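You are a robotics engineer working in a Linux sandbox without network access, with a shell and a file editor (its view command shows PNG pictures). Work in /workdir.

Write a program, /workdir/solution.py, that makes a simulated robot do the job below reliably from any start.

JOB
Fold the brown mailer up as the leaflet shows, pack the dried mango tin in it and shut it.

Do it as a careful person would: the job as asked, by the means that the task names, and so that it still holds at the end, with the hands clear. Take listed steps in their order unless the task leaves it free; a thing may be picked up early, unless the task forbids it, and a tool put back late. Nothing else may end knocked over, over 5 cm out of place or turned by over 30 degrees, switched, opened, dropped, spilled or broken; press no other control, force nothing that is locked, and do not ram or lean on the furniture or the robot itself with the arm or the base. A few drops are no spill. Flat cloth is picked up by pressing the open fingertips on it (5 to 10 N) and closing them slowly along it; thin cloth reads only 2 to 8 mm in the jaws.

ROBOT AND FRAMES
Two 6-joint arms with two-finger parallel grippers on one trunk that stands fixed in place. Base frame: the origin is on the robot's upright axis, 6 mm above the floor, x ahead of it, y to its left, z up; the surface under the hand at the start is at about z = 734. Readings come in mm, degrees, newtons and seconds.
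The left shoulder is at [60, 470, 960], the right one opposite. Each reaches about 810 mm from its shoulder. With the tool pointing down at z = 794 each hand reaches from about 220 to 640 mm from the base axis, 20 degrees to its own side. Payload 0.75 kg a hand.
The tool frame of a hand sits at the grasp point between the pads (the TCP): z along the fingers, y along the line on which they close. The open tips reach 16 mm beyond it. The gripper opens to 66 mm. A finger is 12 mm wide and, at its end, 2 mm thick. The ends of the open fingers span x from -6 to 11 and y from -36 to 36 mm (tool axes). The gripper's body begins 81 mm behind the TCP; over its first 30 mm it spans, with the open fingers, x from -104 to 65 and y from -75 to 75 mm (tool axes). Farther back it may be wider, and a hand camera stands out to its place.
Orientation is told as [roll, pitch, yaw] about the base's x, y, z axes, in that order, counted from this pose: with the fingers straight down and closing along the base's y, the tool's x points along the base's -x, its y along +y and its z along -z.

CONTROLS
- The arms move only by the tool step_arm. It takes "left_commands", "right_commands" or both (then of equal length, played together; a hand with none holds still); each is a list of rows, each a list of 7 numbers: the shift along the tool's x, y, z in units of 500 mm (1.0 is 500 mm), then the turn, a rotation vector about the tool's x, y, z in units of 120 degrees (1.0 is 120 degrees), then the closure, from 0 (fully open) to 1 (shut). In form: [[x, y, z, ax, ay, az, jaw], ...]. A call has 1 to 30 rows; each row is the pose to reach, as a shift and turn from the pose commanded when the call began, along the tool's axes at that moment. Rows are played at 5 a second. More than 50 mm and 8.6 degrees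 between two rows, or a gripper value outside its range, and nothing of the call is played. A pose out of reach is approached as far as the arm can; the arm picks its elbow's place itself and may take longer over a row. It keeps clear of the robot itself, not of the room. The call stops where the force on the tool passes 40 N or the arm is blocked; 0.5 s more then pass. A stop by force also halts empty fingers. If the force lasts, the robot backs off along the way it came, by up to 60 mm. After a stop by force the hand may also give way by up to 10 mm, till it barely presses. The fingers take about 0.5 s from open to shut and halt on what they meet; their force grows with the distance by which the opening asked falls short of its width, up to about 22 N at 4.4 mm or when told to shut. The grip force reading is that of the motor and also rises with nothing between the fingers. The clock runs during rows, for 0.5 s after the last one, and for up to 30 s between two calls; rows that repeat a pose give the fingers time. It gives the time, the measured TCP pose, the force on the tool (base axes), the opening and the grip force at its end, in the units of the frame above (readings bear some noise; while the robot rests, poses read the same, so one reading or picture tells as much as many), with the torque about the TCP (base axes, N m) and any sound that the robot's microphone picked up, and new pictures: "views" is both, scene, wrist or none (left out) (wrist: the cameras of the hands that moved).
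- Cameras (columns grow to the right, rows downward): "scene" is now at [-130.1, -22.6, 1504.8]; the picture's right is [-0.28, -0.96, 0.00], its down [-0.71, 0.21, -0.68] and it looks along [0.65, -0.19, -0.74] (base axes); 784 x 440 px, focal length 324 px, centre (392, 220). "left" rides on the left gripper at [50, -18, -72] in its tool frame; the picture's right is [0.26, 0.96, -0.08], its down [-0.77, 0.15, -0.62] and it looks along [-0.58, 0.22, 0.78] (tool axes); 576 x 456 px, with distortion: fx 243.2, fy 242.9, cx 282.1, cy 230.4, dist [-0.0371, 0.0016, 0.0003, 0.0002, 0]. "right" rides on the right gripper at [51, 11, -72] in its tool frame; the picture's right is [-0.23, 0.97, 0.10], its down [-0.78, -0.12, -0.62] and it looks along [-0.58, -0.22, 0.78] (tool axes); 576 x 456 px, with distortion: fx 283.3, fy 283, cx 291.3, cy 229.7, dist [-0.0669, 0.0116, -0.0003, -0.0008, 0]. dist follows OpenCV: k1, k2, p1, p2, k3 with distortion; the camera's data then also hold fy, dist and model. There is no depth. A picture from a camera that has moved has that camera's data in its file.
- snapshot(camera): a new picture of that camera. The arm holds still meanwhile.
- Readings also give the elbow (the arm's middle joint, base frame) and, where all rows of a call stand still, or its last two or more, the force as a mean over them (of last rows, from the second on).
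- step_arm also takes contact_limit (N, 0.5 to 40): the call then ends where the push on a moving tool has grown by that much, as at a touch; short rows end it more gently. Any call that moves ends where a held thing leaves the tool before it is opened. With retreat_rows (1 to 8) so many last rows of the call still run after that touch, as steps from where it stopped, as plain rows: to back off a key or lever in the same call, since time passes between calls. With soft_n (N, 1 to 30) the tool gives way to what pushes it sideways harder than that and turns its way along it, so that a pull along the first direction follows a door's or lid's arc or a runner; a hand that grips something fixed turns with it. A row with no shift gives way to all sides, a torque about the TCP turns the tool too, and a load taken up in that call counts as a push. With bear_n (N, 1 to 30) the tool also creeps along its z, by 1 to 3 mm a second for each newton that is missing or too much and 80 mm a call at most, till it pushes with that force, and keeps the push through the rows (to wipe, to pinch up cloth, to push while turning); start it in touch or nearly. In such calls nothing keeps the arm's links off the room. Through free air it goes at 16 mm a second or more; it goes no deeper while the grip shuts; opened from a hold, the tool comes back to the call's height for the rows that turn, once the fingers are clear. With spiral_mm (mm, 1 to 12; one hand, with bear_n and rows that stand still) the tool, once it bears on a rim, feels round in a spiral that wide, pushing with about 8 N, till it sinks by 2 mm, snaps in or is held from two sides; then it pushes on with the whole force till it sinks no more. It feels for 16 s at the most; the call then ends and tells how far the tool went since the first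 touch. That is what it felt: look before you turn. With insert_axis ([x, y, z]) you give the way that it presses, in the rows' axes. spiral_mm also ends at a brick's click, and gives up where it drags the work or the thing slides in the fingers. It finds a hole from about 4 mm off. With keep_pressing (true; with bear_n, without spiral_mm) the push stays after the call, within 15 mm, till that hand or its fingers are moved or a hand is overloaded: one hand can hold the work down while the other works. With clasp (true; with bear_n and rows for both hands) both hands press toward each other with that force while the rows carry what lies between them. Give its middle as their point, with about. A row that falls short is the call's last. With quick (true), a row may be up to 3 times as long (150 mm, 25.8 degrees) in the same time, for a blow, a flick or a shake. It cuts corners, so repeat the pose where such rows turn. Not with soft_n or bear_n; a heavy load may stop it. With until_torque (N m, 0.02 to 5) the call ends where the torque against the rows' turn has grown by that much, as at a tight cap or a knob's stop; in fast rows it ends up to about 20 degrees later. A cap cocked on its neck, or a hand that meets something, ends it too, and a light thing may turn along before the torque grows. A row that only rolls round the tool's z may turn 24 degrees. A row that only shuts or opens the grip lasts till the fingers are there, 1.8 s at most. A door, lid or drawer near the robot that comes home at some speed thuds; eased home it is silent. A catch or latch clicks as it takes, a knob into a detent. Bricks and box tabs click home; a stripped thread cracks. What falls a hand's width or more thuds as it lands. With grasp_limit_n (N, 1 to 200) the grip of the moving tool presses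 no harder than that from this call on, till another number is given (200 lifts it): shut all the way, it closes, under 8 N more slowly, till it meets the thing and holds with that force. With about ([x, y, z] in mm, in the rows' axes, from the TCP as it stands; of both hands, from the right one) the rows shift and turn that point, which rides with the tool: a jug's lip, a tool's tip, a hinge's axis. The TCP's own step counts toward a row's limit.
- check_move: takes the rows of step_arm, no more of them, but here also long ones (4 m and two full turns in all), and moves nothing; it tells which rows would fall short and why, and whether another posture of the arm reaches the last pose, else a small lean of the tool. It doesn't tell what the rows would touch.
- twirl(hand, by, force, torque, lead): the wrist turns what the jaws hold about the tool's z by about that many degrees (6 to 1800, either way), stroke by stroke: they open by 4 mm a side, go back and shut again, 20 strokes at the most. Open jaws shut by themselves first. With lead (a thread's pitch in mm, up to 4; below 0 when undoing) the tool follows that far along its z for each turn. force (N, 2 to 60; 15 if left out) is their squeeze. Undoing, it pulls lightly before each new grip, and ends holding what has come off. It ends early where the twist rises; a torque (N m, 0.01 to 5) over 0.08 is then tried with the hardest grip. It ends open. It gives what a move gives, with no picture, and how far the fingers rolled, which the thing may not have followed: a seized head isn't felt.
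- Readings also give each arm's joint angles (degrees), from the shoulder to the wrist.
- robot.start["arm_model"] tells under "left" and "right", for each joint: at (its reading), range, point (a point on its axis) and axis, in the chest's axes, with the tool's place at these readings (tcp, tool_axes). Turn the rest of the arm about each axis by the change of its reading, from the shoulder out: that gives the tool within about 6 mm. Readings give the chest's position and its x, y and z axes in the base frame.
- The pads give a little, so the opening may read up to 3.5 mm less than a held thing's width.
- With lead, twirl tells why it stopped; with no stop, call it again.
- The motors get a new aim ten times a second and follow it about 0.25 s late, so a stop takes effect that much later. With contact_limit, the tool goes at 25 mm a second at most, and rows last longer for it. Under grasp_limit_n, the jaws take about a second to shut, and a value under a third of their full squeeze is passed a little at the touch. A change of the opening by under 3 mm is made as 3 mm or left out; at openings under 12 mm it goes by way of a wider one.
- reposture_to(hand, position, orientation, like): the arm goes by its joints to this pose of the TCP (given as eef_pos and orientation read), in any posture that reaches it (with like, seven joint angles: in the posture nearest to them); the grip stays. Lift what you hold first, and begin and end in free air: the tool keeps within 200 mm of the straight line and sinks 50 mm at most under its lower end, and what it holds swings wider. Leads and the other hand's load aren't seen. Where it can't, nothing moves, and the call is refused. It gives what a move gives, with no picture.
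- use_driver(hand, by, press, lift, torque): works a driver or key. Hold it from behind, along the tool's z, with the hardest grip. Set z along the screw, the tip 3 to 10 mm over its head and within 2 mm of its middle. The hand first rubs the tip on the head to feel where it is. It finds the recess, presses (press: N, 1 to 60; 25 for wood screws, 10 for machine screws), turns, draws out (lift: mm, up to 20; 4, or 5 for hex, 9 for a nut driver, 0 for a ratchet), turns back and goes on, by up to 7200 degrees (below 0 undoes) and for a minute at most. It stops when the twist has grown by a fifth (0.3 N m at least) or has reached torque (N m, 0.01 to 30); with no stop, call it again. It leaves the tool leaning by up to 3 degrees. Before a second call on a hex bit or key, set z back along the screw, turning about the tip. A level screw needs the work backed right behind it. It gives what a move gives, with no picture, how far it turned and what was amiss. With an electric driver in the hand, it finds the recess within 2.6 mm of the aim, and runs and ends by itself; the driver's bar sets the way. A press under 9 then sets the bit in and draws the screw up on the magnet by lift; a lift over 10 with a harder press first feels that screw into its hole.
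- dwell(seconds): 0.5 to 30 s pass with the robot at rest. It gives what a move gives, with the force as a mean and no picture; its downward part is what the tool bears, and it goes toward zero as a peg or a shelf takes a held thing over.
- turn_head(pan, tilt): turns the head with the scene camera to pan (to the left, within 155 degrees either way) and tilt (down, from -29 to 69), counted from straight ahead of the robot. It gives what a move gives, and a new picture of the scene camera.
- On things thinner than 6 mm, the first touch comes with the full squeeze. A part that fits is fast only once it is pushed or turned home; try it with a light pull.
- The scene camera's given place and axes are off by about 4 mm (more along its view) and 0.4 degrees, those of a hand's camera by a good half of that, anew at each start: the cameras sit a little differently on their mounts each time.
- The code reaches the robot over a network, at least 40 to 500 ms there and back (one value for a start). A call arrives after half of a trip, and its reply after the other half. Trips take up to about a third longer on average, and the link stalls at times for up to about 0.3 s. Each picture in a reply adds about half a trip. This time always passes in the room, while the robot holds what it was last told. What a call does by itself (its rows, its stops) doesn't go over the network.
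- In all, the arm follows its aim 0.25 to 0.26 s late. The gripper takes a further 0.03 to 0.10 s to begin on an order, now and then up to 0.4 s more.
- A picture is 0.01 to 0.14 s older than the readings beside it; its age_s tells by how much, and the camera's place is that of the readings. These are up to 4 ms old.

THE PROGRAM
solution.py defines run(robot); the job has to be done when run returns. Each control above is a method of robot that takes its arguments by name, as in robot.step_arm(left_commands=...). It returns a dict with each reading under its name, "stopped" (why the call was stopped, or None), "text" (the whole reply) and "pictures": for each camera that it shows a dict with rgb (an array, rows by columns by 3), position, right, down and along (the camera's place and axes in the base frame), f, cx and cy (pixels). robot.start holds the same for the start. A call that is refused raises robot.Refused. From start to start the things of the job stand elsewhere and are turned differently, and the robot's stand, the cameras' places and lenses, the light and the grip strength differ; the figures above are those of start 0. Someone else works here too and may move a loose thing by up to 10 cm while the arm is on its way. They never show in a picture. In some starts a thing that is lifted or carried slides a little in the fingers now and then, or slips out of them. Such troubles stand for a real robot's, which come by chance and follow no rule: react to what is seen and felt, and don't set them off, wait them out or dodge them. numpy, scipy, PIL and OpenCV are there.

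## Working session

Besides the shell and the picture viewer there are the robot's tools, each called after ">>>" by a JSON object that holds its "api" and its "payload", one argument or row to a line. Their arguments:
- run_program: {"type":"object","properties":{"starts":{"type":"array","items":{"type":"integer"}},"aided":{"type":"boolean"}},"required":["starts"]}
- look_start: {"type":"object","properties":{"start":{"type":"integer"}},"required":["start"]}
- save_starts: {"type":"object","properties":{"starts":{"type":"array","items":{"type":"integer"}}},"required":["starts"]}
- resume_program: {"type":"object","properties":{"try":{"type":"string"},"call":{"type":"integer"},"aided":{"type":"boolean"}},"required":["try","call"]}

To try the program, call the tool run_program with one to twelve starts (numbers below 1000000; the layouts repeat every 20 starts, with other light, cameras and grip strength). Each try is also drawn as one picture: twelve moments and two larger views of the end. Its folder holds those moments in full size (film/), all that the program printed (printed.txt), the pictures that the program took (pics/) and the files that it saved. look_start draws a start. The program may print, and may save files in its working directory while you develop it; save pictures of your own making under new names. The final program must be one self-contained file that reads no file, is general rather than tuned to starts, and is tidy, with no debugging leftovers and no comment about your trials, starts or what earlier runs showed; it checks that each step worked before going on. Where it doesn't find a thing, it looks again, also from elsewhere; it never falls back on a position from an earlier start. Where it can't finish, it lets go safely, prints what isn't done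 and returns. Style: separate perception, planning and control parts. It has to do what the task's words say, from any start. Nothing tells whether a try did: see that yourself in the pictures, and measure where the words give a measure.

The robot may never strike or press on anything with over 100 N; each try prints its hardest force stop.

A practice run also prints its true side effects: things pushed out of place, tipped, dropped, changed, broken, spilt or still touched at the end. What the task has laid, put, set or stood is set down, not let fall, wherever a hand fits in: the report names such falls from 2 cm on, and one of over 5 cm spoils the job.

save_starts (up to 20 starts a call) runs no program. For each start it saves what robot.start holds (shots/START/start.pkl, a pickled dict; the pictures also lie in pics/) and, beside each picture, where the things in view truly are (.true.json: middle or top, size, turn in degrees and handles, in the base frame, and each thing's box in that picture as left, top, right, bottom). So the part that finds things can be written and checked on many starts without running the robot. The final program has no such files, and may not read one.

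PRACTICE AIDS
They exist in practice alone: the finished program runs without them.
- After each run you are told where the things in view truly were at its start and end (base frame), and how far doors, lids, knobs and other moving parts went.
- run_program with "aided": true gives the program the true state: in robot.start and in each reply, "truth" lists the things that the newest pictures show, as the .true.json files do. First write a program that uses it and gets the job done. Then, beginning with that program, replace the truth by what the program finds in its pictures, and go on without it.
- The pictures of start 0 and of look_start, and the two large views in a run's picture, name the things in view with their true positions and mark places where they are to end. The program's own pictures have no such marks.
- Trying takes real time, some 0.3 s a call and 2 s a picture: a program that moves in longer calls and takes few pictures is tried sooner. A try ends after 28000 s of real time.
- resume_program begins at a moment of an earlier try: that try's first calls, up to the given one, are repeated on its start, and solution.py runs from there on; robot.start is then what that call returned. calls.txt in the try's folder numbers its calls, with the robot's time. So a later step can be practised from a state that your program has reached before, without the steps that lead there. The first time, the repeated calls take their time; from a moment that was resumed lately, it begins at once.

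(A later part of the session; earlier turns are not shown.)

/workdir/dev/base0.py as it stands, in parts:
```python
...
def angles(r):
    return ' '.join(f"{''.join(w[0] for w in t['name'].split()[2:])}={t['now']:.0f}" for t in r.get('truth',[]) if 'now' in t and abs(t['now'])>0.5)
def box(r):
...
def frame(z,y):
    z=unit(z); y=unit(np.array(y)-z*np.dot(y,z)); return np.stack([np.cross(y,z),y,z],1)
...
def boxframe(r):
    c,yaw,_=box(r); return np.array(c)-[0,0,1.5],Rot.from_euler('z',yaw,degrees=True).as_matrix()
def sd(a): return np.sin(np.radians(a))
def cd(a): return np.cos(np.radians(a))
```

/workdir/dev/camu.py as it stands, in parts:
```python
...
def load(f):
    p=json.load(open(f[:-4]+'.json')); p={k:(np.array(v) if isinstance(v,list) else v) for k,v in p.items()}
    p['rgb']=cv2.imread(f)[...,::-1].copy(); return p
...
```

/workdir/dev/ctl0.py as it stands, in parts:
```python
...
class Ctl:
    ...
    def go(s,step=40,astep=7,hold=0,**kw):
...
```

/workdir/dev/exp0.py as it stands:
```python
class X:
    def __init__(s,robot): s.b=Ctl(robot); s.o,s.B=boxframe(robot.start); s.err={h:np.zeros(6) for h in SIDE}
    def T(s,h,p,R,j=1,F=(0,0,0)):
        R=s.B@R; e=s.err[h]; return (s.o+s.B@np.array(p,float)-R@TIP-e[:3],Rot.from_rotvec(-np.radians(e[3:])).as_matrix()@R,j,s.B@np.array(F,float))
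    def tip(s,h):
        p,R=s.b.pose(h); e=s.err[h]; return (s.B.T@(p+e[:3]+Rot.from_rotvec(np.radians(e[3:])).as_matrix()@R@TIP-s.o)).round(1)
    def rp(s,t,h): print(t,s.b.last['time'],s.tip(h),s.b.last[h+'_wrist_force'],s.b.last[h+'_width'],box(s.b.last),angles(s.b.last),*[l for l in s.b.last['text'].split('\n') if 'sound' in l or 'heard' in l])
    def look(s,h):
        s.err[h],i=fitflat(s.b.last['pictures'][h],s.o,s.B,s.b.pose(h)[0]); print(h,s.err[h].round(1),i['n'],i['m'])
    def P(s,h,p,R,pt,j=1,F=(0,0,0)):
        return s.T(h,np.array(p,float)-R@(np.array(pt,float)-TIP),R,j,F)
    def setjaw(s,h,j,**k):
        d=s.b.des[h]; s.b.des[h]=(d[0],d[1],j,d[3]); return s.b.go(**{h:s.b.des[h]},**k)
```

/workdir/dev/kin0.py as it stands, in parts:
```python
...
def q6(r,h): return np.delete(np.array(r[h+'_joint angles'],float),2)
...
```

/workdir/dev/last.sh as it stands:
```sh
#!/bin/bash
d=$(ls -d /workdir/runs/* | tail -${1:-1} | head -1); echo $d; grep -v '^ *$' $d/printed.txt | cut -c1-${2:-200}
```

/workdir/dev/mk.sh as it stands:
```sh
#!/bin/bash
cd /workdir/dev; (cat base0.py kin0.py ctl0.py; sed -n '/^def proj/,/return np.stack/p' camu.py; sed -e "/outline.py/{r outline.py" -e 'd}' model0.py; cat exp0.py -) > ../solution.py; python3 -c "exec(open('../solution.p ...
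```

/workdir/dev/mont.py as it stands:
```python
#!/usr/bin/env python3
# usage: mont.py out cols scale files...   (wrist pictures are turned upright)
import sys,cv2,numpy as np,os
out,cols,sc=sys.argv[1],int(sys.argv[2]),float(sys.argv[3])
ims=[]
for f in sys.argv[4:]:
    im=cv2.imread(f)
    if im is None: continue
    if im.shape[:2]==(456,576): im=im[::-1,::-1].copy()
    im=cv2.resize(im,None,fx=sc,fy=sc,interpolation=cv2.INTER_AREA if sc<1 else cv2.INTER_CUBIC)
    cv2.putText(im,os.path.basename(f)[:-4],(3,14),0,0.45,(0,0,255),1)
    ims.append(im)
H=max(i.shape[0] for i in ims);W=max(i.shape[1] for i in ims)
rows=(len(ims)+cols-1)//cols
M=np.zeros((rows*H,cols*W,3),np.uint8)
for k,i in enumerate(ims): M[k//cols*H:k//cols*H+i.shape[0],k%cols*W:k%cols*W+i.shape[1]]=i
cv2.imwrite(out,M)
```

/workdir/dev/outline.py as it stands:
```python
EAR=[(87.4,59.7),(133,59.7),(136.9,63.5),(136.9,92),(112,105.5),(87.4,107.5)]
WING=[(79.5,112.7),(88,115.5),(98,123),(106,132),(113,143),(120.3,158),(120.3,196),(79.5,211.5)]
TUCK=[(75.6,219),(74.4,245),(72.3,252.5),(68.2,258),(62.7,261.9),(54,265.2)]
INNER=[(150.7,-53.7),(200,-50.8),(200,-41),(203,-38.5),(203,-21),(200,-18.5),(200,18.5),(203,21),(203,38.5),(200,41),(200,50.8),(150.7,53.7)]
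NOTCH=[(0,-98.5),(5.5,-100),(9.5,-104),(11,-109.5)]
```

>>> {"api": "run_program", "payload": {
  "starts": [5],
  "aided": true
}}

```text
start 5: the program ran to its end; ended at 35 s after 16 calls; force stops 0; side effects: mailer is still touched; picture: runs/016_start5/film.png
truly, at the start (base frame, mm): brown mailer middle [377.0, 143.0, 748.0], turned -20.0 degrees; dried mango tin middle [458.0, -100.0, 763.0], turned -47.0 degrees; brown mailer inside top [378.0, 147.0, 749.0], turned -20.0 degrees; brown mailer lid middle [432.0, 298.0, 748.0], turned to -0.0 degrees (shut 90.0, open 0.0); brown mailer tuck flap middle [458.0, 371.0, 748.0], turned to -0.0 degrees (shut 90.0, open 0.0); brown mailer left lid wing middle [340.0, 332.0, 748.0], turned to 0.0 degrees (shut 90.0, open 0.0); brown mailer back wall middle [405.0, 221.0, 748.0], turned to -0.0 degrees (shut 90.0, open 0.0); brown mailer right lid wing middle [526.0, 266.0, 748.0], turned to 0.0 degrees (shut 90.0, open 0.0); brown mailer left back ear middle [299.0, 257.0, 748.0], turned to 0.0 degrees (shut 90.0, open 0.0); brown mailer right back ear middle [510.0, 182.0, 748.0], turned to 0.0 degrees (shut 90.0, open 0.0); brown mailer left outer wall middle [266.0, 182.0, 748.0], turned to -0.0 degrees (shut 90.0, open 0.0); brown mailer right outer wall middle [488.0, 103.0, 748.0], turned to -0.0 degrees (shut 90.0, open 0.0); brown mailer left wall top middle [238.0, 192.0, 748.0], turned to -0.0 degrees (shut 90.0, open 0.0); brown mailer front wall middle [349.0, 65.0, 748.0], turned to 0.0 degrees (shut 90.0, open 0.0); brown mailer right wall top middle [516.0, 93.0, 748.0], turned to 0.0 degrees (shut 90.0, open 0.0); brown mailer left inner wall middle [211.0, 202.0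, 748.0], turned to -0.0 degrees (shut 90.0, open 0.0)
truly, at the end (base frame, mm): brown mailer middle [378.0, 146.0, 748.0], turned -20.0 degrees; dried mango tin middle [458.0, -100.0, 763.0], turned -47.0 degrees; brown mailer inside top [380.0, 149.0, 749.0], turned -20.0 degrees; brown mailer back wall middle [406.0, 224.0, 748.0], turned to 0.0 degrees (shut 90.0, open 0.0); brown mailer front wall middle [351.0, 68.0, 748.0], turned to 0.0 degrees (shut 90.0, open 0.0); brown mailer left outer wall middle [268.0, 185.0, 748.0], turned to 0.0 degrees (shut 90.0, open 0.0); brown mailer right outer wall middle [489.0, 106.0, 748.0], turned to 0.0 degrees (shut 90.0, open 0.0); brown mailer left back ear middle [300.0, 260.0, 748.0], turned to 0.0 degrees (shut 90.0, open 0.0); brown mailer right back ear middle [511.0, 185.0, 748.0], turned to 0.0 degrees (shut 90.0, open 0.0); brown mailer left front ear middle [245.0, 106.0, 748.0], turned to 0.0 degrees (shut 90.0, open 0.0); brown mailer left wall top middle [240.0, 195.0, 748.0], turned to -0.0 degrees (shut 90.0, open 0.0); brown mailer right wall top middle [517.0, 96.0, 748.0], turned to -0.0 degrees (shut 90.0, open 0.0); brown mailer lid middle [434.0, 301.0, 748.0], turned to 0.0 degrees (shut 90.0, open 0.0); brown mailer tuck flap middle [460.0, 374.0, 748.0], turned to -0.0 degrees (shut 90.0, open 0.0); brown mailer left inner wall middle [212.0, 205.0, 748.0], turned to -0.0 degrees (shut 90.0, open 0.0); brown mailer right inner wall middle [545.0, 86.0, 748.0], turned to -0.0 degrees (shut 90.0, open 0.0)
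truly, parts that move: brown mailer lid turns from 90 (shut) to 0 (open) degrees: -0 at the start, -0 to -0 on the way, 0 at the end; brown mailer tuck flap turns from 90 (shut) to 0 (open) degrees: -0 at the start, -0 to -0 on the way, -0 at the end; brown mailer left lid wing turns from 90 (shut) to 0 (open) degrees: 0 at the start, 0 to 0 on the way, 0 at the end; brown mailer back wall turns from 90 (shut) to 0 (open) degrees: -0 at the start, -0 to -0 on the way, 0 at the end; brown mailer right lid wing turns from 90 (shut) to 0 (open) degrees: 0 at the start, 0 to 0 on the way, 0 at the end; brown mailer left back ear turns from 90 (shut) to 0 (open) degrees: 0 at the start, 0 to 0 on the way, 0 at the end; brown mailer right back ear turns from 90 (shut) to 0 (open) degrees: 0 at the start, 0 to 0 on the way, 0 at the end; brown mailer left outer wall turns from 90 (shut) to 0 (open) degrees: -0 at the start, -0 to -0 on the way, 0 at the end
```

```bash
cd /workdir/dev; ./last.sh
```

```text
/workdir/runs/016_start5
[-2.428821   38.68803149 97.20655671 27.62164599 57.41424596 49.77562151] [ 61.02975798  64.61207166  51.89249772  18.95108839  19.84581536
 -24.26831073] [[ 0.         -1.          0.        ]
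 [-0.90630779  0.         -0.42261826]
 [ 0.42261826  0.         -0.90630779]] [[-0.         -1.          0.        ]
 [-0.70710678  0.          0.70710678]
 [-0.70710678  0.         -0.70710678]]
left [-5.8 -0.3  1.3 -3.4 -2.1  0.3] 79 108
right [ 9.7 -2.4  1.4  2.   2.1 -3.3] 231 244
down 9.6 [  0.9 272.1   0.9] [-8.2, -0.1, 10.8] 0.0 ([378.0, 146.0, 748.0], -20.0, 0) 
hold 9.6 [ 0.2 27.5  4.6] [-0.6, -0.6, 16.9] 0.0 ([378.0, 146.0, 748.0], -20.0, 0) 
push 11.6 [  2.8 263.8   3.2] [2.3, 6.1, 0.3] 0.0 ([378.0, 146.0, 748.0], -20.0, 0) 
t2 13.3 [  1.7 242.9   6.5] [5.5, -0.6, -3.9] 0.0 ([378.0, 146.0, 748.0], -20.0, 0) 
t5 14.5 [  3.1 243.4  18.5] [7.2, 0.2, -3.4] 0.0 ([378.0, 146.0, 748.0], -20.0, 0) 
t10 16.2 [  3.  241.5  36.9] [8.0, -1.0, -4.1] 0.0 ([378.0, 146.0, 748.0], -20.0, 0) 
t15 17.9 [  2.3 238.9  54.5] [7.2, -1.2, -3.0] 0.0 ([378.0, 146.0, 748.0], -20.0, 0) 
t20 19.6 [  1.9 233.4  71.1] [6.6, -0.7, -3.0] 0.0 ([378.0, 146.0, 748.0], -20.0, 0) 
t25 21.5 [  0.3 227.8  87. ] [8.0, -1.2, -1.7] 0.0 ([378.0, 146.0, 748.0], -20.0, 0) 
t30 23.2 [ -0.7 219.4 101.6] [-0.4, -0.7, -3.9] 0.0 ([378.0, 146.0, 748.0], -20.0, 0) 
t35 24.9 [ -0.8 212.  117.1] [-0.8, 0.1, -3.7] 0.0 ([378.0, 146.0, 748.0], -20.0, 0) 
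t40 26.5 [ -2.4 201.3 130.4] [0.1, 0.0, -4.1] 0.0 ([378.0, 146.0, 748.0], -20.0, 0) 
free 28.4 [ -0.5 235.5 149. ] [-0.1, 0.5, -3.9] 0.0 ([378.0, 146.0, 748.0], -20.0, 0) 
dwell 34.5 [ -0.5 235.8 149. ] [0.3, -0.1, -4.5] 0.0 ([378.0, 146.0, 748.0], -20.0, 0) 
```

```bash
cd /workdir/dev; ./mk.sh <<'E'
def run(robot):
    x=X(robot); b=x.b; h='left'; g='right'
    def R(t): return frame([0,-sd(t),-cd(t)],[0,1,0])
    RH=frame([0,sd(45),-cd(45)],[-1,0,0])
    B=[2,35,16]
    b.go(left=x.T(h,[0,200,90],R(30),0),right=x.T(g,[0,-20,70],RH,0),hold=2,views='wrist'); x.look(h); x.look(g)
    b.go(left=x.P(h,[0,265,30],R(57),B,0),right=x.T(g,[0,25,20],RH,1),step=15,views='wrist'); x.look(h)
    b.go(right=x.T(g,[0,25,3],RH,1),step=6)
    b.go(right=x.T(g,[0,25,3],RH,1,[0,0,-14])); x.rp('hold',g)
    for t,fz in((57,8),(57,16),(47,16)):
        print('===',t,fz)
        x.o,x.B=boxframe(b.last)
        b.go(left=x.P(h,[0,277,20],R(t),B,0),step=15)
        b.go(left=x.P(h,[0,277,0],R(t),B,0),step=6)
        b.go(left=x.P(h,[0,277,0],R(t),B,0,[0,0,-fz])); x.rp('down',h)
        for f in (4,8,11,14,17,20):
            b.go(left=x.P(h,[0,267,0],R(t),B,0,[0,-f,-fz])); x.rp(f'push{f}',h)
            if angles(b.last): break
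        b.go(left=x.P(h,[0,262,0],R(t),B,0,[0,-4,0]),views='both'); x.rp('relax',h)
        for z in(5,12,20):
            b.go(left=x.P(h,[0,262,z],R(t),B,0,[0,-4,0]),step=4); x.rp(f'z{z}',h)
        b.go(left=x.P(h,[0,285,20],R(t),B,0),step=10); x.rp('back',h)
    pickle.dump(b.log,open('log.pkl','wb'))
    print(' '*2500)
E
```

```text
(no output)
```

>>> {"api": "run_program", "payload": {
  "starts": [5],
  "aided": true
}}

```text
start 5: the program ran to its end; ended at 57 s after 36 calls; force stops 0; side effects: mailer is still touched; picture: runs/017_start5/film.png
truly, at the start (base frame, mm): brown mailer middle [377.0, 143.0, 748.0], turned -20.0 degrees; dried mango tin middle [458.0, -100.0, 763.0], turned -47.0 degrees; brown mailer inside top [378.0, 147.0, 749.0], turned -20.0 degrees; brown mailer lid middle [432.0, 298.0, 748.0], turned to -0.0 degrees (shut 90.0, open 0.0); brown mailer tuck flap middle [458.0, 371.0, 748.0], turned to -0.0 degrees (shut 90.0, open 0.0); brown mailer left lid wing middle [340.0, 332.0, 748.0], turned to 0.0 degrees (shut 90.0, open 0.0); brown mailer back wall middle [405.0, 221.0, 748.0], turned to -0.0 degrees (shut 90.0, open 0.0); brown mailer right lid wing middle [526.0, 266.0, 748.0], turned to 0.0 degrees (shut 90.0, open 0.0); brown mailer left back ear middle [299.0, 257.0, 748.0], turned to 0.0 degrees (shut 90.0, open 0.0); brown mailer right back ear middle [510.0, 182.0, 748.0], turned to 0.0 degrees (shut 90.0, open 0.0); brown mailer left outer wall middle [266.0, 182.0, 748.0], turned to -0.0 degrees (shut 90.0, open 0.0); brown mailer right outer wall middle [488.0, 103.0, 748.0], turned to -0.0 degrees (shut 90.0, open 0.0); brown mailer left wall top middle [238.0, 192.0,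 748.0], turned to -0.0 degrees (shut 90.0, open 0.0); brown mailer front wall middle [349.0, 65.0, 748.0], turned to 0.0 degrees (shut 90.0, open 0.0); brown mailer right wall top middle [516.0, 93.0, 748.0], turned to 0.0 degrees (shut 90.0, open 0.0); brown mailer left inner wall middle [211.0, 202.0, 748.0], turned to -0.0 degrees (shut 90.0, open 0.0)
truly, at the end (base frame, mm): brown mailer middle [378.0, 144.0, 748.0], turned -20.0 degrees; dried mango tin middle [458.0, -100.0, 763.0], turned -47.0 degrees; brown mailer inside top [379.0, 148.0, 749.0], turned -20.0 degrees; brown mailer tuck flap middle [459.0, 372.0, 748.0], turned to 0.8 degrees (shut 90.0, open 0.0); brown mailer back wall middle [406.0, 222.0, 748.0], turned to 0.1 degrees (shut 90.0, open 0.0); brown mailer front wall middle [350.0, 66.0, 748.0], turned to 0.0 degrees (shut 90.0, open 0.0); brown mailer left outer wall middle [267.0, 184.0, 748.0], turned to 0.1 degrees (shut 90.0, open 0.0); brown mailer right outer wall middle [488.0, 105.0, 748.0], turned to 0.1 degrees (shut 90.0, open 0.0); brown mailer lid middle [433.0, 299.0, 748.0], turned to -0.1 degrees (shut 90.0, open 0.0); brown mailer left back ear middle [300.0, 259.0, 748.0], turned to 0.0 degrees (shut 90.0, open 0.0); brown mailer right back ear middle [511.0, 183.0, 748.0], turned to 0.0 degrees (shut 90.0, open 0.0); brown mailer left front ear middle [245.0, 105.0, 748.0], turned to 0.0 degrees (shut 90.0, open 0.0); brown mailer left wall top middle [239.0, 194.0, 748.0], turned to -0.0 degrees (shut 90.0, open 0.0); brown mailer right front ear middle [456.0, 29.0, 748.0], turned to 0.0 degrees (shut 90.0, open 0.0); brown mailer right wall top middle [517.0, 94.0, 748.0], turned to 0.0 degrees (shut 90.0, open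 0.0); brown mailer right lid wing middle [527.0, 267.0, 748.0], turned to 0.0 degrees (shut 90.0, open 0.0)
truly, parts that move: brown mailer lid turns from 90 (shut) to 0 (open) degrees: -0 at the start, -0.1 to 5 on the way, -0.1 at the end; brown mailer tuck flap turns from 90 (shut) to 0 (open) degrees: -0 at the start, -0 to 0.8 on the way, 0.8 at the end; brown mailer left lid wing turns from 90 (shut) to 0 (open) degrees: 0 at the start, 0 to 0 on the way, 0 at the end; brown mailer back wall turns from 90 (shut) to 0 (open) degrees: -0 at the start, -0 to 6 on the way, 0.1 at the end; brown mailer right lid wing turns from 90 (shut) to 0 (open) degrees: 0 at the start, 0 to 0 on the way, 0 at the end; brown mailer left back ear turns from 90 (shut) to 0 (open) degrees: 0 at the start, 0 to 0 on the way, 0 at the end; brown mailer right back ear turns from 90 (shut) to 0 (open) degrees: 0 at the start, 0 to 0 on the way, 0 at the end; brown mailer left outer wall turns from 90 (shut) to 0 (open) degrees: -0 at the start, -0 to 0.1 on the way, 0.1 at the end
```

```bash
cd /workdir/dev; ./last.sh; d=$(ls -d ../runs/* | tail -1); python3 mont.py /tmp/m.png 3 0.9 $(ls $d/pics/*_left.png | tail -3) $(ls $d/pics/*_scene.png | tail -3)
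```

```text
/workdir/runs/017_start5
left [ 0.6  0.2 -1.5 -1.5  1.  -0.4] 168 178
right [ 9.7 -2.3  1.2  2.   2.2 -3.3] 226 243
left [ 3.5 -2.4 -0.3 -2.   0.2 -0.4] 190 218
hold 9.7 [ 0.6 27.1  4.4] [-3.1, -6.2, 20.9] 0.0 ([378.0, 145.0, 748.0], -20.0, 0) 
=== 57 8
down 14.2 [  0.5 255.6  24.3] [-3.8, -0.4, 5.9] 65.6 ([378.0, 145.0, 748.0], -20.0, 0) 
push4 15.4 [1.000e-01 2.449e+02 2.450e+01] [7.9, 4.0, -1.9] 66.0 ([378.0, 145.0, 748.0], -20.0, 0) 
push8 16.7 [2.000e-01 2.446e+02 2.450e+01] [8.6, 7.8, -1.7] 66.0 ([378.0, 145.0, 748.0], -20.0, 0) 
push11 18.0 [1.000e-01 2.446e+02 2.430e+01] [6.8, 11.9, -2.4] 66.0 ([378.0, 145.0, 748.0], -20.0, 0) 
push14 19.0 [2.000e-01 2.444e+02 2.430e+01] [11.4, 16.4, -4.3] 66.0 ([378.0, 145.0, 748.0], -20.0, 0) 
push17 20.1 [ -1.2 243.8  24.3] [4.0, 16.3, -1.5] 66.0 ([378.0, 145.0, 748.0], -20.0, 0) 
push20 21.2 [ -1.1 243.7  24.3] [11.9, 21.1, -3.6] 66.0 ([378.0, 145.0, 748.0], -20.0, 0) 
relax 23.4 [ -0.4 244.4  28.2] [6.3, 7.9, -4.7] 66.0 ([378.0, 144.0, 748.0], -20.0, 0) l=1
z5 25.0 [-1.000e-01  2.441e+02  3.440e+01] [6.9, 7.5, -5.8] 66.0 ([378.0, 144.0, 748.0], -20.0, 0) bw=1 l=2
z12 26.3 [-1.000e-01  2.436e+02  4.120e+01] [7.4, 5.1, -4.9] 66.0 ([378.0, 144.0, 748.0], -20.0, 0) bw=2 l=3
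z20 27.6 [2.000e-01 2.428e+02 4.860e+01] [6.8, 6.1, -5.1] 66.0 ([378.0, 144.0, 748.0], -20.0, 0) tf=1 bw=3 l=4
back 29.1 [  2.2 263.9  48.1] [-6.9, -1.0, 2.5] 66.0 ([378.0, 144.0, 748.0], -20.0, 0) tf=1
=== 57 16
down 33.9 [  1.  255.7  23.7] [-1.5, -0.4, 13.0] 64.5 ([378.0, 144.0, 748.0], -20.0, 0) tf=1
push4 35.2 [ -0.4 251.2  24. ] [6.7, 5.7, 0.9] 65.7 ([378.0, 144.0, 748.0], -20.0, 0) tf=1
relax 37.3 [  1.  245.   28.2] [6.5, 6.5, -4.6] 66.0 ([378.0, 144.0, 748.0], -20.0, 0) tf=1 l=1
z5 38.9 [  1.8 228.3  34.3] [6.9, 1.1, -4.9] 66.0 ([378.0, 144.0, 748.0], -20.0, 0) tf=1 l=1
z12 40.2 [  2.1 228.   41.4] [7.5, 0.7, -4.3] 66.0 ([378.0, 144.0, 748.0], -20.0, 0) tf=1 l=1
z20 41.5 [  2.2 228.7  50. ] [7.2, 0.1, -4.9] 66.0 ([378.0, 144.0, 748.0], -20.0, 0) tf=1 l=1
back 43.0 [  0.6 264.5  48.5] [-6.6, -1.8, 2.2] 66.0 ([378.0, 144.0, 748.0], -20.0, 0) tf=1 l=1
=== 47 16
down 48.0 [  1.  252.1  20.6] [-2.4, 0.0, 13.7] 64.6 ([378.0, 144.0, 748.0], -20.0, 0) tf=1 l=1
push4 49.3 [ -0.4 247.4  20.9] [8.6, 6.0, 3.2] 65.9 ([378.0, 144.0, 748.0], -20.0, 0) tf=1 l=1
relax 51.4 [  1.6 228.2  25.7] [7.2, 2.0, -4.3] 66.0 ([378.0, 144.0, 748.0], -20.0, 0) tf=1 bw=3 l=2
z5 53.0 [  1.3 227.1  31.3] [6.4, 1.2, -4.6] 66.0 ([378.0, 144.0, 748.0], -20.0, 0) tf=1 bw=4 l=3
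z12 54.3 [  1.5 226.2  37.2] [6.8, 0.9, -4.8] 66.0 ([378.0, 144.0, 748.0], -20.0, 0) tf=1 bw=5 l=4
z20 55.5 [  2.1 225.8  45.5] [7.9, 1.5, -5.6] 66.0 ([378.0, 144.0, 748.0], -20.0, 0) tf=1 bw=6 l=5
back 57.0 [-1.000e-01  2.587e+02  4.460e+01] [-6.5, -1.1, 0.9] 66.0 ([378.0, 144.0, 748.0], -20.0, 0) tf=1
```

View /tmp/m.png

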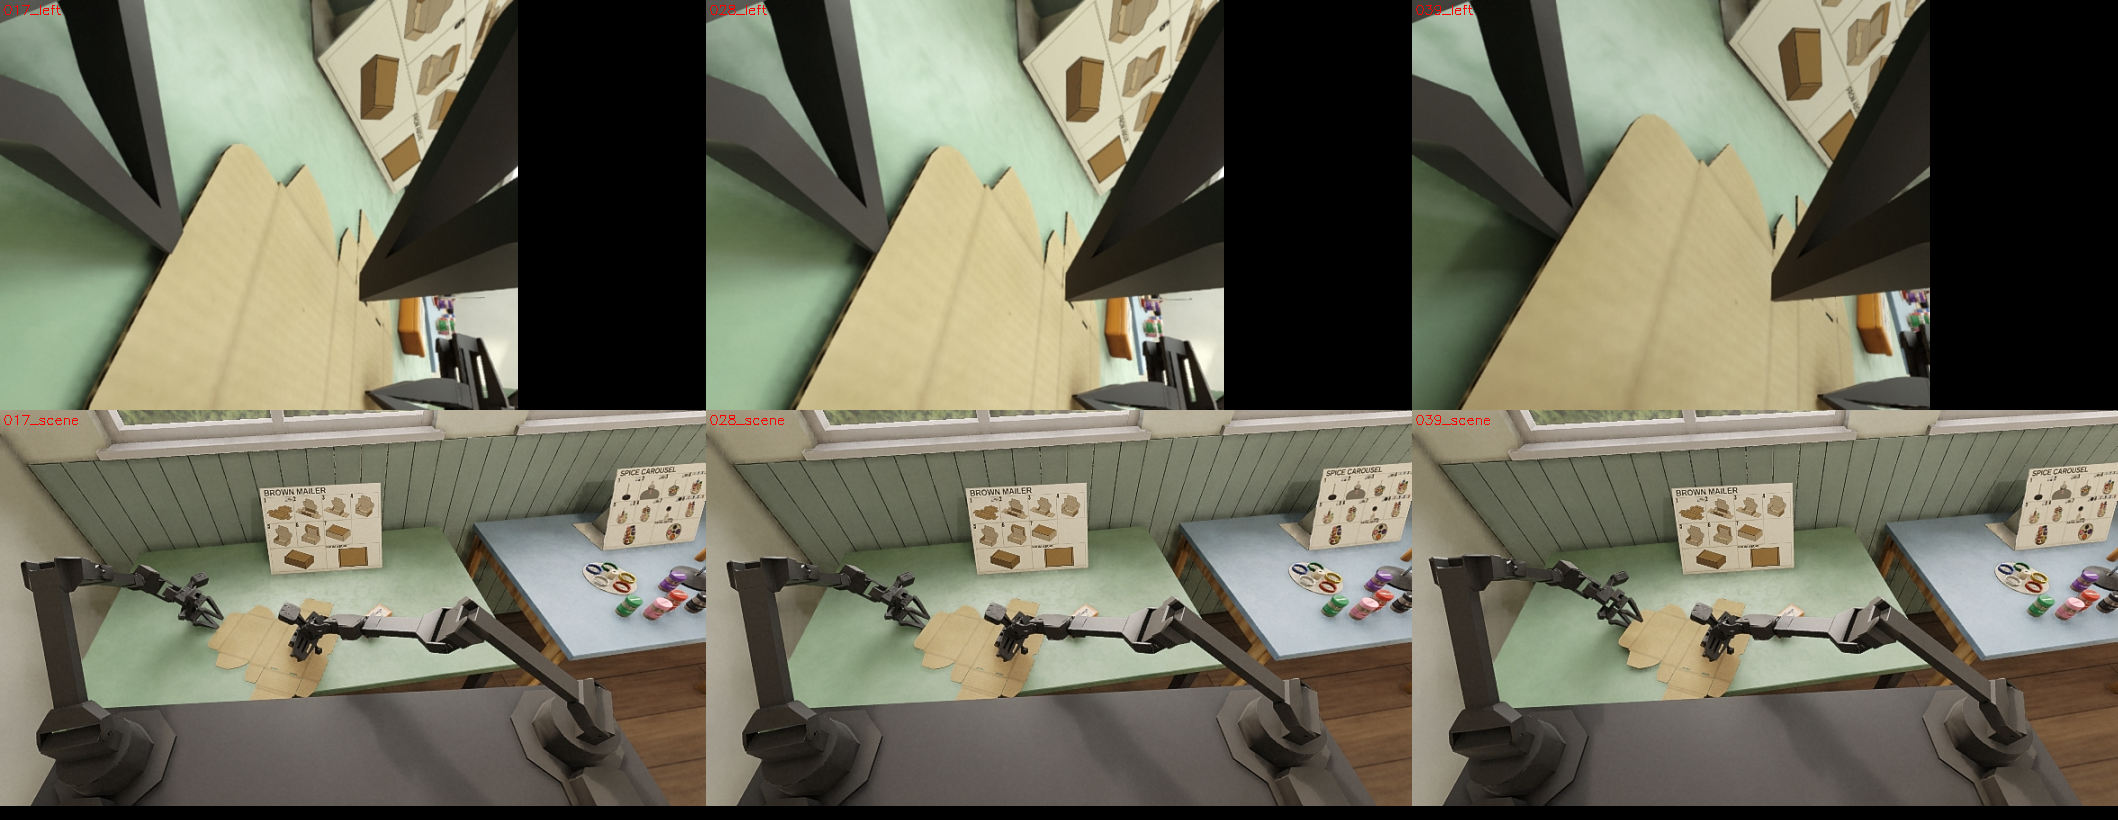

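```bash
cd /workdir/dev; sed -i "s/={t\['now'\]:.0f}/={t['now']:.1f}/; s/abs(t\['now'\])>0.5/abs(t['now'])>0.35/" base0.py; echo "np.set_printoptions(suppress=True,precision=2)" >> base0.py
./mk.sh <<'E'
def run(robot):
    x=X(robot); b=x.b; h='right'; g='left'
    def R(t): return frame([0,sd(t),-cd(t)],[0,1,0])
    RH=frame([0,-sd(45),-cd(45)],[1,0,0])
    B=[2,-33,14]
    b.go(right=x.T(h,[35,-90,80],R(45),0),left=x.T(g,[35,60,70],RH,0),hold=2,views='wrist'); x.look(h); x.look(g)
    b.go(right=x.P(h,[35,-118,20],R(35),B,0),left=x.T(g,[35,0,20],RH,1),step=15,views='wrist'); x.look(h)
    b.go(left=x.T(g,[35,0,3],RH,1),step=6)
    b.go(left=x.T(g,[35,0,3],RH,1,[0,0,-14])); x.rp('hold',g)
    def G(p,t,F=(0,0,0),**k): b.go(right=x.P(h,p,R(t),B,0,F),**k)
    G([35,-118,-2],35,step=6); G([35,-118,-2],35,[0,0,-5]); x.rp('down',h)
    for f in (6,12,16): G([35,-110,-2],35,[0,f,-5]); x.rp(f'push{f}',h)
    G([35,-110,0],35,[0,8,0]); x.rp('relax',h)
    for a in(5,10,15,20,25,30):
        G([35,-56.5-53.5*cd(a),53.5*sd(a)],35,[0,8*cd(a),-8*sd(a)],step=3); x.rp(f'a{a}',h)
    G([35,-125,28],40,step=10); x.rp('back',h)
    G([35,-118,-2],47,step=6); G([35,-118,-2],47,[0,0,-3]); x.rp('down',h)
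    G([35,-95,-2],47,[0,4,-2],step=4); x.rp('under',h)
    def arc(a,r=42): return [35,-56.5-r*cd(a)-1.5*sd(a),1.5+r*sd(a)-1.5*cd(a)]
    def tl(a): return 47+min(a,40)*.3
    a0=5
    for a1,a2 in((20,5),(40,5),(60,10),(90,20),(110,30),(125,30)):
        b.go(right=[x.P(h,arc(a),R(tl(a)),B,0) for a in np.arange(a0,a1+1,5)],views='both'); x.rp(f'fold{a1}',h)
        b.go(right=[x.P(h,arc(a),R(tl(a)),B,0) for a in np.arange(a1,a2-1,-5)]); x.rp(f'  off{a2}',h); a0=a2
    b.last=robot.dwell(seconds=10); x.rp('dwell',h)
    pickle.dump(b.log,open('log.pkl','wb'))
    print(' '*2500)
E
```

```text
(no output)
```

>>> {"api": "run_program", "payload": {
  "starts": [5],
  "aided": true
}}

```text
start 5: the program ran to its end; ended at 89 s after 33 calls; force stops 0; side effects: mailer is still touched; picture: runs/018_start5/film.png
truly, at the start (base frame, mm): brown mailer middle [377.0, 143.0, 748.0], turned -20.0 degrees; dried mango tin middle [458.0, -100.0, 763.0], turned -47.0 degrees; brown mailer inside top [378.0, 147.0, 749.0], turned -20.0 degrees; brown mailer lid middle [432.0, 298.0, 748.0], turned to -0.0 degrees (shut 90.0, open 0.0); brown mailer tuck flap middle [458.0, 371.0, 748.0], turned to -0.0 degrees (shut 90.0, open 0.0); brown mailer left lid wing middle [340.0, 332.0, 748.0], turned to 0.0 degrees (shut 90.0, open 0.0); brown mailer back wall middle [405.0, 221.0, 748.0], turned to -0.0 degrees (shut 90.0, open 0.0); brown mailer right lid wing middle [526.0, 266.0, 748.0], turned to 0.0 degrees (shut 90.0, open 0.0); brown mailer left back ear middle [299.0, 257.0, 748.0], turned to 0.0 degrees (shut 90.0, open 0.0); brown mailer right back ear middle [510.0, 182.0, 748.0], turned to 0.0 degrees (shut 90.0, open 0.0); brown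 mailer left outer wall middle [266.0, 182.0, 748.0], turned to -0.0 degrees (shut 90.0, open 0.0); brown mailer right outer wall middle [488.0, 103.0, 748.0], turned to -0.0 degrees (shut 90.0, open 0.0); brown mailer left wall top middle [238.0, 192.0, 748.0], turned to -0.0 degrees (shut 90.0, open 0.0); brown mailer front wall middle [349.0, 65.0, 748.0], turned to 0.0 degrees (shut 90.0, open 0.0); brown mailer right wall top middle [516.0, 93.0, 748.0], turned to 0.0 degrees (shut 90.0, open 0.0); brown mailer left inner wall middle [211.0, 202.0, 748.0], turned to -0.0 degrees (shut 90.0, open 0.0)
truly, at the end (base frame, mm): brown mailer middle [384.0, 155.0, 748.0], turned -19.0 degrees; dried mango tin middle [458.0, -100.0, 763.0], turned -47.0 degrees; brown mailer inside top [386.0, 159.0, 749.0], turned -19.0 degrees; brown mailer front wall middle [357.0, 77.0, 748.0], turned to 0.0 degrees (shut 90.0, open 0.0); brown mailer right outer wall middle [495.0, 117.0, 748.0], turned to 0.0 degrees (shut 90.0, open 0.0); brown mailer right front ear middle [463.0, 41.0, 748.0], turned to 0.0 degrees (shut 90.0, open 0.0); brown mailer back wall middle [412.0, 234.0, 748.0], turned to -0.0 degrees (shut 90.0, open 0.0); brown mailer right wall top middle [523.0, 107.0, 748.0], turned to -0.0 degrees (shut 90.0, open 0.0); brown mailer right back ear middle [517.0, 195.0, 748.0], turned to 0.0 degrees (shut 90.0, open 0.0); brown mailer right inner wall middle [551.0, 97.0, 748.0], turned to -0.0 degrees (shut 90.0, open 0.0); brown mailer left outer wall middle [273.0, 194.0, 748.0], turned to 0.1 degrees (shut 90.0, open 0.0); brown mailer left front ear middle [251.0, 115.0, 748.0], turned to 0.0 degrees (shut 90.0, open 0.0); brown mailer lid middle [438.0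, 311.0, 748.0], turned to -0.0 degrees (shut 90.0, open 0.0); brown mailer left back ear middle [305.0, 269.0, 748.0], turned to 0.0 degrees (shut 90.0, open 0.0); brown mailer right lid wing middle [532.0, 279.0, 748.0], turned to 0.0 degrees (shut 90.0, open 0.0); brown mailer left wall top middle [245.0, 204.0, 748.0], turned to -0.0 degrees (shut 90.0, open 0.0)
truly, parts that move: brown mailer lid turns from 90 (shut) to 0 (open) degrees: -0 at the start, -0 to -0 on the way, -0 at the end; brown mailer tuck flap turns from 90 (shut) to 0 (open) degrees: -0 at the start, -0 to -0 on the way, -0 at the end; brown mailer left lid wing turns from 90 (shut) to 0 (open) degrees: 0 at the start, 0 to 0 on the way, 0 at the end; brown mailer back wall turns from 90 (shut) to 0 (open) degrees: -0 at the start, -0 to -0 on the way, -0 at the end; brown mailer right lid wing turns from 90 (shut) to 0 (open) degrees: 0 at the start, 0 to 0 on the way, 0 at the end; brown mailer left back ear turns from 90 (shut) to 0 (open) degrees: 0 at the start, 0 to 0 on the way, 0 at the end; brown mailer right back ear turns from 90 (shut) to 0 (open) degrees: 0 at the start, 0 to 0.1 on the way, 0 at the end; brown mailer left outer wall turns from 90 (shut) to 0 (open) degrees: -0 at the start, -0 to 0.1 on the way, 0.1 at the end
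```

```bash
cd /workdir/dev; ./last.sh
```

```text
/workdir/runs/018_start5
right [ 2.6 -5.4  2.4  1.9  1.5 -3.4] 201 216
left [ 0.3  1.2  2.6 -1.   0.4  0.2] 137 144
right [ 3.6 -5.8 -0.1  2.3  1.5 -3.2] 116 119
hold 10.8 [38.6 -0.6  7. ] [-3.3, 1.9, 21.3] 0.0 ([378.0, 141.0, 748.0], -20.0, 0) 
down 13.8 [ 34.7 -89.7  16.1] [-6.5, -8.8, 12.9] 65.7 ([378.0, 141.0, 748.0], -20.0, 0) 
push6 15.0 [ 36.  -83.   15.9] [-8.3, -14.6, 11.1] 66.0 ([379.0, 143.0, 748.0], -20.0, 0) 
push12 16.3 [ 35.5 -81.4  15.8] [-6.9, -15.0, 9.1] 66.0 ([380.0, 144.0, 748.0], -20.0, 0) 
push16 17.6 [ 34.7 -80.4  15.8] [-3.7, -14.2, 5.4] 66.0 ([380.0, 145.0, 748.0], -20.0, 0) 
relax 19.4 [ 35.  -80.2  16.5] [2.5, 0.7, -6.2] 66.0 ([380.0, 145.0, 748.0], -20.0, 0) fw=0.6
a5 20.7 [ 25.4 -75.6  27.5] [1.9, 1.6, -3.5] 66.0 ([380.0, 145.0, 748.0], -20.0, 0) fw=1.3
a10 21.9 [ 24.5 -75.1  29.9] [1.2, 0.5, -3.7] 66.0 ([380.0, 145.0, 748.0], -20.0, 0) fw=1.3
a15 23.2 [ 24.9 -74.5  32.9] [0.6, 0.9, -3.7] 66.0 ([380.0, 145.0, 748.0], -20.0, 0) fw=1.3
a20 24.5 [ 25.8 -74.7  35. ] [-0.3, -0.6, -5.6] 66.0 ([380.0, 145.0, 748.0], -20.0, 0) fw=1.3
a25 25.8 [ 25.3 -73.8  37. ] [-0.2, 0.3, -4.7] 66.0 ([380.0, 145.0, 748.0], -20.0, 0) fw=1.3
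a30 27.1 [ 25.5 -71.7  41.9] [-0.1, 0.2, -3.9] 66.0 ([380.0, 145.0, 748.0], -20.0, 0) fw=1.3
back 28.6 [ 33.3 -99.   47.8] [4.8, 6.7, -3.9] 66.0 ([380.0, 145.0, 748.0], -20.0, 0) fw=1.3
down 31.9 [ 34.8 -94.5  20.9] [0.1, -1.3, 4.8] 65.5 ([380.0, 145.0, 748.0], -20.0, 0) fw=1.3
under 34.0 [ 40.  -74.2  20.7] [-6.1, -12.6, 9.9] 66.0 ([384.0, 155.0, 748.0], -19.0, 0) 
fold20 36.1 [ 34.7 -75.9  38.5] [2.5, 4.3, -5.3] 66.0 ([384.0, 155.0, 748.0], -19.0, 0) 
  off5 38.1 [ 35.1 -76.   25.8] [-2.3, -3.2, 3.9] 66.0 ([384.0, 155.0, 748.0], -19.0, 0) 
fold40 40.6 [ 35.6 -71.7  54.5] [4.1, 6.7, -4.4] 66.0 ([384.0, 155.0, 748.0], -19.0, 0) 
  off5 43.4 [ 35.2 -75.8  26. ] [-2.3, -3.4, 3.5] 66.0 ([384.0, 155.0, 748.0], -19.0, 0) 
fold60 46.8 [ 35.  -61.4  62.3] [-2.8, -4.7, 3.2] 66.0 ([384.0, 155.0, 748.0], -19.0, 0) 
  off10 50.2 [ 34.3 -75.7  30.9] [-2.4, -5.2, 3.7] 66.0 ([384.0, 155.0, 748.0], -19.0, 0) 
fold90 54.5 [ 35.4 -40.7  67.3] [-4.3, -6.9, 2.0] 66.0 ([384.0, 155.0, 748.0], -19.0, 0) 
  off20 58.7 [ 36.1 -76.2  38.5] [-2.2, -4.9, 2.9] 66.0 ([384.0, 155.0, 748.0], -19.0, 0) 
fold110 63.5 [ 35.  -25.9  67. ] [-3.0, -5.3, 2.1] 66.0 ([384.0, 155.0, 748.0], -19.0, 0) 
  off30 68.1 [ 36.4 -74.8  46.9] [-2.9, -5.2, 3.3] 66.0 ([384.0, 155.0, 748.0], -19.0, 0) 
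fold125 73.0 [ 35.  -16.9  62. ] [-3.2, -5.8, 2.2] 66.0 ([384.0, 155.0, 748.0], -19.0, 0) 
  off30 78.2 [ 36.4 -74.6  45.4] [-3.0, -5.8, 2.6] 66.0 ([384.0, 155.0, 748.0], -19.0, 0) 
dwell 89.1 [ 36.3 -74.6  45.4] [-3.4, -4.6, 3.2] 66.0 ([384.0, 155.0, 748.0], -19.0, 0) 
```

```bash
cd /workdir/dev; tail -5 ../runs/017_start5/calls.txt | cut -c1-200
cat > st.py <<'E'
import pickle,sys,base64
log=pickle.load(open(sys.argv[1]+'/log.pkl','rb')); t=float(sys.argv[2]); S={}
for l in log:
    if l['r']['time']<=t+.01: S[l['h']]={k:l[k] for k in('des','cmd','q','dirn')}
print('STATE=pickle.loads(__import__("base64").b64decode(%r))'%base64.b64encode(pickle.dumps(S)))
print('''def restore(b):
    for h,v in STATE.items(): b.des[h],b.cmd[h],b.q[h],b.dirn[h]=v['des'],v['cmd'],v['q'],v['dirn']''')
E
(python3 st.py ../runs/017_start5 55.5; cat <<'E'
def run(robot):
    x=X(robot); b=x.b; h='left'; g='right'; restore(b); x.err[h]=np.array([3.5,-2.4,-0.3,-2.,0.2,-0.4])
    def R(t): return frame([0,-sd(t),-cd(t)],[0,1,0])
    def G(p,t,w=66,**k): b.go(left=x.P(h,p,R(t),[2,w/2,14],1-w/66),**k)
    def ch(a,l,t,d=20):
        p=np.array([0,56.5,1.5])+53*np.array([0,cd(a),sd(a)])+109.5*np.array([0,cd(a+l),sd(a+l)])+d*np.array([0,cd(a+l+t),sd(a+l+t)])
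        return p,90-a-l-t
    G([0,240,20],47,step=5); x.rp('in',h)
    G(*ch(5,5,33),w=20,step=3,hold=3); x.rp('w20',h)
    G(*ch(5,5,33),w=0,hold=3,views='both'); x.rp('w0',h)
    cur=np.array([5,5,33.])
    for tg in ((5,5,33),(5,5,60),(5,5,90),(5,5,110),(5,45,90),(45,45,45)):
        tg=np.array(tg,float); n=int(abs(tg-cur).max()/5)+1
        b.go(left=[x.P(h,p,R(t),[2,0,14],1) for p,t in (ch(*(cur+(tg-cur)*k/n)) for k in range(1,n+1))],views='scene'); x.rp(f'at {tg}',h); cur=tg
        print('   torque',b.last['left_torque'],'lag',q6(b.last,h)-b.q[h])
        x.setjaw(h,0,hold=2); x.rp('  open',h)
        print('   torque',b.last['left_torque'],'lag',q6(b.last,h)-b.q[h])
        b.last=robot.dwell(seconds=4); x.rp('  dwell',h)
        x.setjaw(h,1,hold=2)
    pickle.dump(b.log,open('log.pkl','wb'))
    print(' '*2500)
E
) | ./mk.sh
```

```text
32 51.4 s step_arm
33 53.0 s step_arm
34 54.3 s step_arm
35 55.5 s step_arm
36 57.0 s step_arm
```

>>> {"api": "resume_program", "payload": {
  "try": "017_start5",
  "call": 35,
  "aided": true
}}

```text
start 5: the program ran to its end; ended at 130 s after 27 calls; force stops 1, the hardest at 40 N; side effects: none; picture: runs/019_start5/film.png
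truly, at the start (base frame, mm): brown mailer middle [377.0, 143.0, 748.0], turned -20.0 degrees; dried mango tin middle [458.0, -100.0, 763.0], turned -47.0 degrees; brown mailer inside top [378.0, 147.0, 749.0], turned -20.0 degrees; brown mailer lid middle [432.0, 298.0, 748.0], turned to -0.0 degrees (shut 90.0, open 0.0); brown mailer tuck flap middle [458.0, 371.0, 748.0], turned to -0.0 degrees (shut 90.0, open 0.0); brown mailer left lid wing middle [340.0, 332.0, 748.0], turned to 0.0 degrees (shut 90.0, open 0.0); brown mailer back wall middle [405.0, 221.0, 748.0], turned to -0.0 degrees (shut 90.0, open 0.0); brown mailer right lid wing middle [526.0, 266.0, 748.0], turned to 0.0 degrees (shut 90.0, open 0.0); brown mailer left back ear middle [299.0, 257.0, 748.0], turned to 0.0 degrees (shut 90.0, open 0.0); brown mailer right back ear middle [510.0, 182.0, 748.0], turned to 0.0 degrees (shut 90.0, open 0.0); brown mailer left outer wall middle [266.0, 182.0, 748.0], turned to -0.0 degrees (shut 90.0, open 0.0); brown mailer right outer wall middle [488.0, 103.0, 748.0], turned to -0.0 degrees (shut 90.0, open 0.0); brown mailer left wall top middle [238.0, 192.0, 748.0], turned to -0.0 degrees (shut 90.0, open 0.0); brown mailer front wall middle [349.0, 65.0, 748.0], turned to 0.0 degrees (shut 90.0, open 0.0); brown mailer right wall top middle [516.0, 93.0, 748.0], turned to 0.0 degrees (shut 90.0, open 0.0); brown mailer left inner wall middle [211.0, 202.0, 748.0], turned to -0.0 degrees (shut 90.0, open 0.0)
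truly, at the end (base frame, mm): brown mailer middle [378.0, 145.0, 748.0], turned -20.0 degrees; dried mango tin middle [458.0, -100.0, 763.0], turned -47.0 degrees; brown mailer inside top [380.0, 149.0, 750.0], turned -20.0 degrees; brown mailer back wall middle [406.0, 224.0, 748.0], turned to 0.0 degrees (shut 90.0, open 0.0); brown mailer front wall middle [351.0, 68.0, 748.0], turned to 0.0 degrees (shut 90.0, open 0.0); brown mailer right outer wall middle [489.0, 106.0, 748.0], turned to 0.0 degrees (shut 90.0, open 0.0); brown mailer right back ear middle [511.0, 185.0, 748.0], turned to 0.0 degrees (shut 90.0, open 0.0); brown mailer right wall top middle [517.0, 96.0, 748.0], turned to 0.0 degrees (shut 90.0, open 0.0); brown mailer right front ear middle [457.0, 31.0, 748.0], turned to 0.0 degrees (shut 90.0, open 0.0); brown mailer left outer wall middle [268.0, 185.0, 748.0], turned to 0.0 degrees (shut 90.0, open 0.0); brown mailer left back ear middle [300.0, 260.0, 748.0], turned to 0.0 degrees (shut 90.0, open 0.0); brown mailer lid middle [434.0, 300.0, 748.0], turned to -0.0 degrees (shut 90.0, open 0.0); brown mailer right inner wall middle [545.0, 86.0, 748.0], turned to -0.0 degrees (shut 90.0, open 0.0); brown mailer left front ear middle [245.0, 106.0, 748.0], turned to 0.0 degrees (shut 90.0, open 0.0); brown mailer left wall top middle [240.0, 195.0, 748.0], turned to -0.0 degrees (shut 90.0, open 0.0); brown mailer tuck flap middle [457.0, 367.0, 765.0], turned to 46.5 degrees (shut 90.0, open 0.0)
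truly, parts that move: brown mailer lid turns from 90 (shut) to 0 (open) degrees: -0 at the start, -0.1 to 8.9 on the way, -0 at the end; brown mailer tuck flap turns from 90 (shut) to 0 (open) degrees: -0 at the start, -0 to 90.9 on the way, 46.5 at the end; brown mailer left lid wing turns from 90 (shut) to 0 (open) degrees: 0 at the start, 0 to 0 on the way, 0 at the end; brown mailer back wall turns from 90 (shut) to 0 (open) degrees: -0 at the start, -0 to 10 on the way, 0 at the end; brown mailer right lid wing turns from 90 (shut) to 0 (open) degrees: 0 at the start, 0 to 0 on the way, 0 at the end; brown mailer left back ear turns from 90 (shut) to 0 (open) degrees: 0 at the start, 0 to 0 on the way, 0 at the end; brown mailer right back ear turns from 90 (shut) to 0 (open) degrees: 0 at the start, 0 to 0 on the way, 0 at the end; brown mailer left outer wall turns from 90 (shut) to 0 (open) degrees: -0 at the start, -0 to 0.1 on the way, 0 at the end
```

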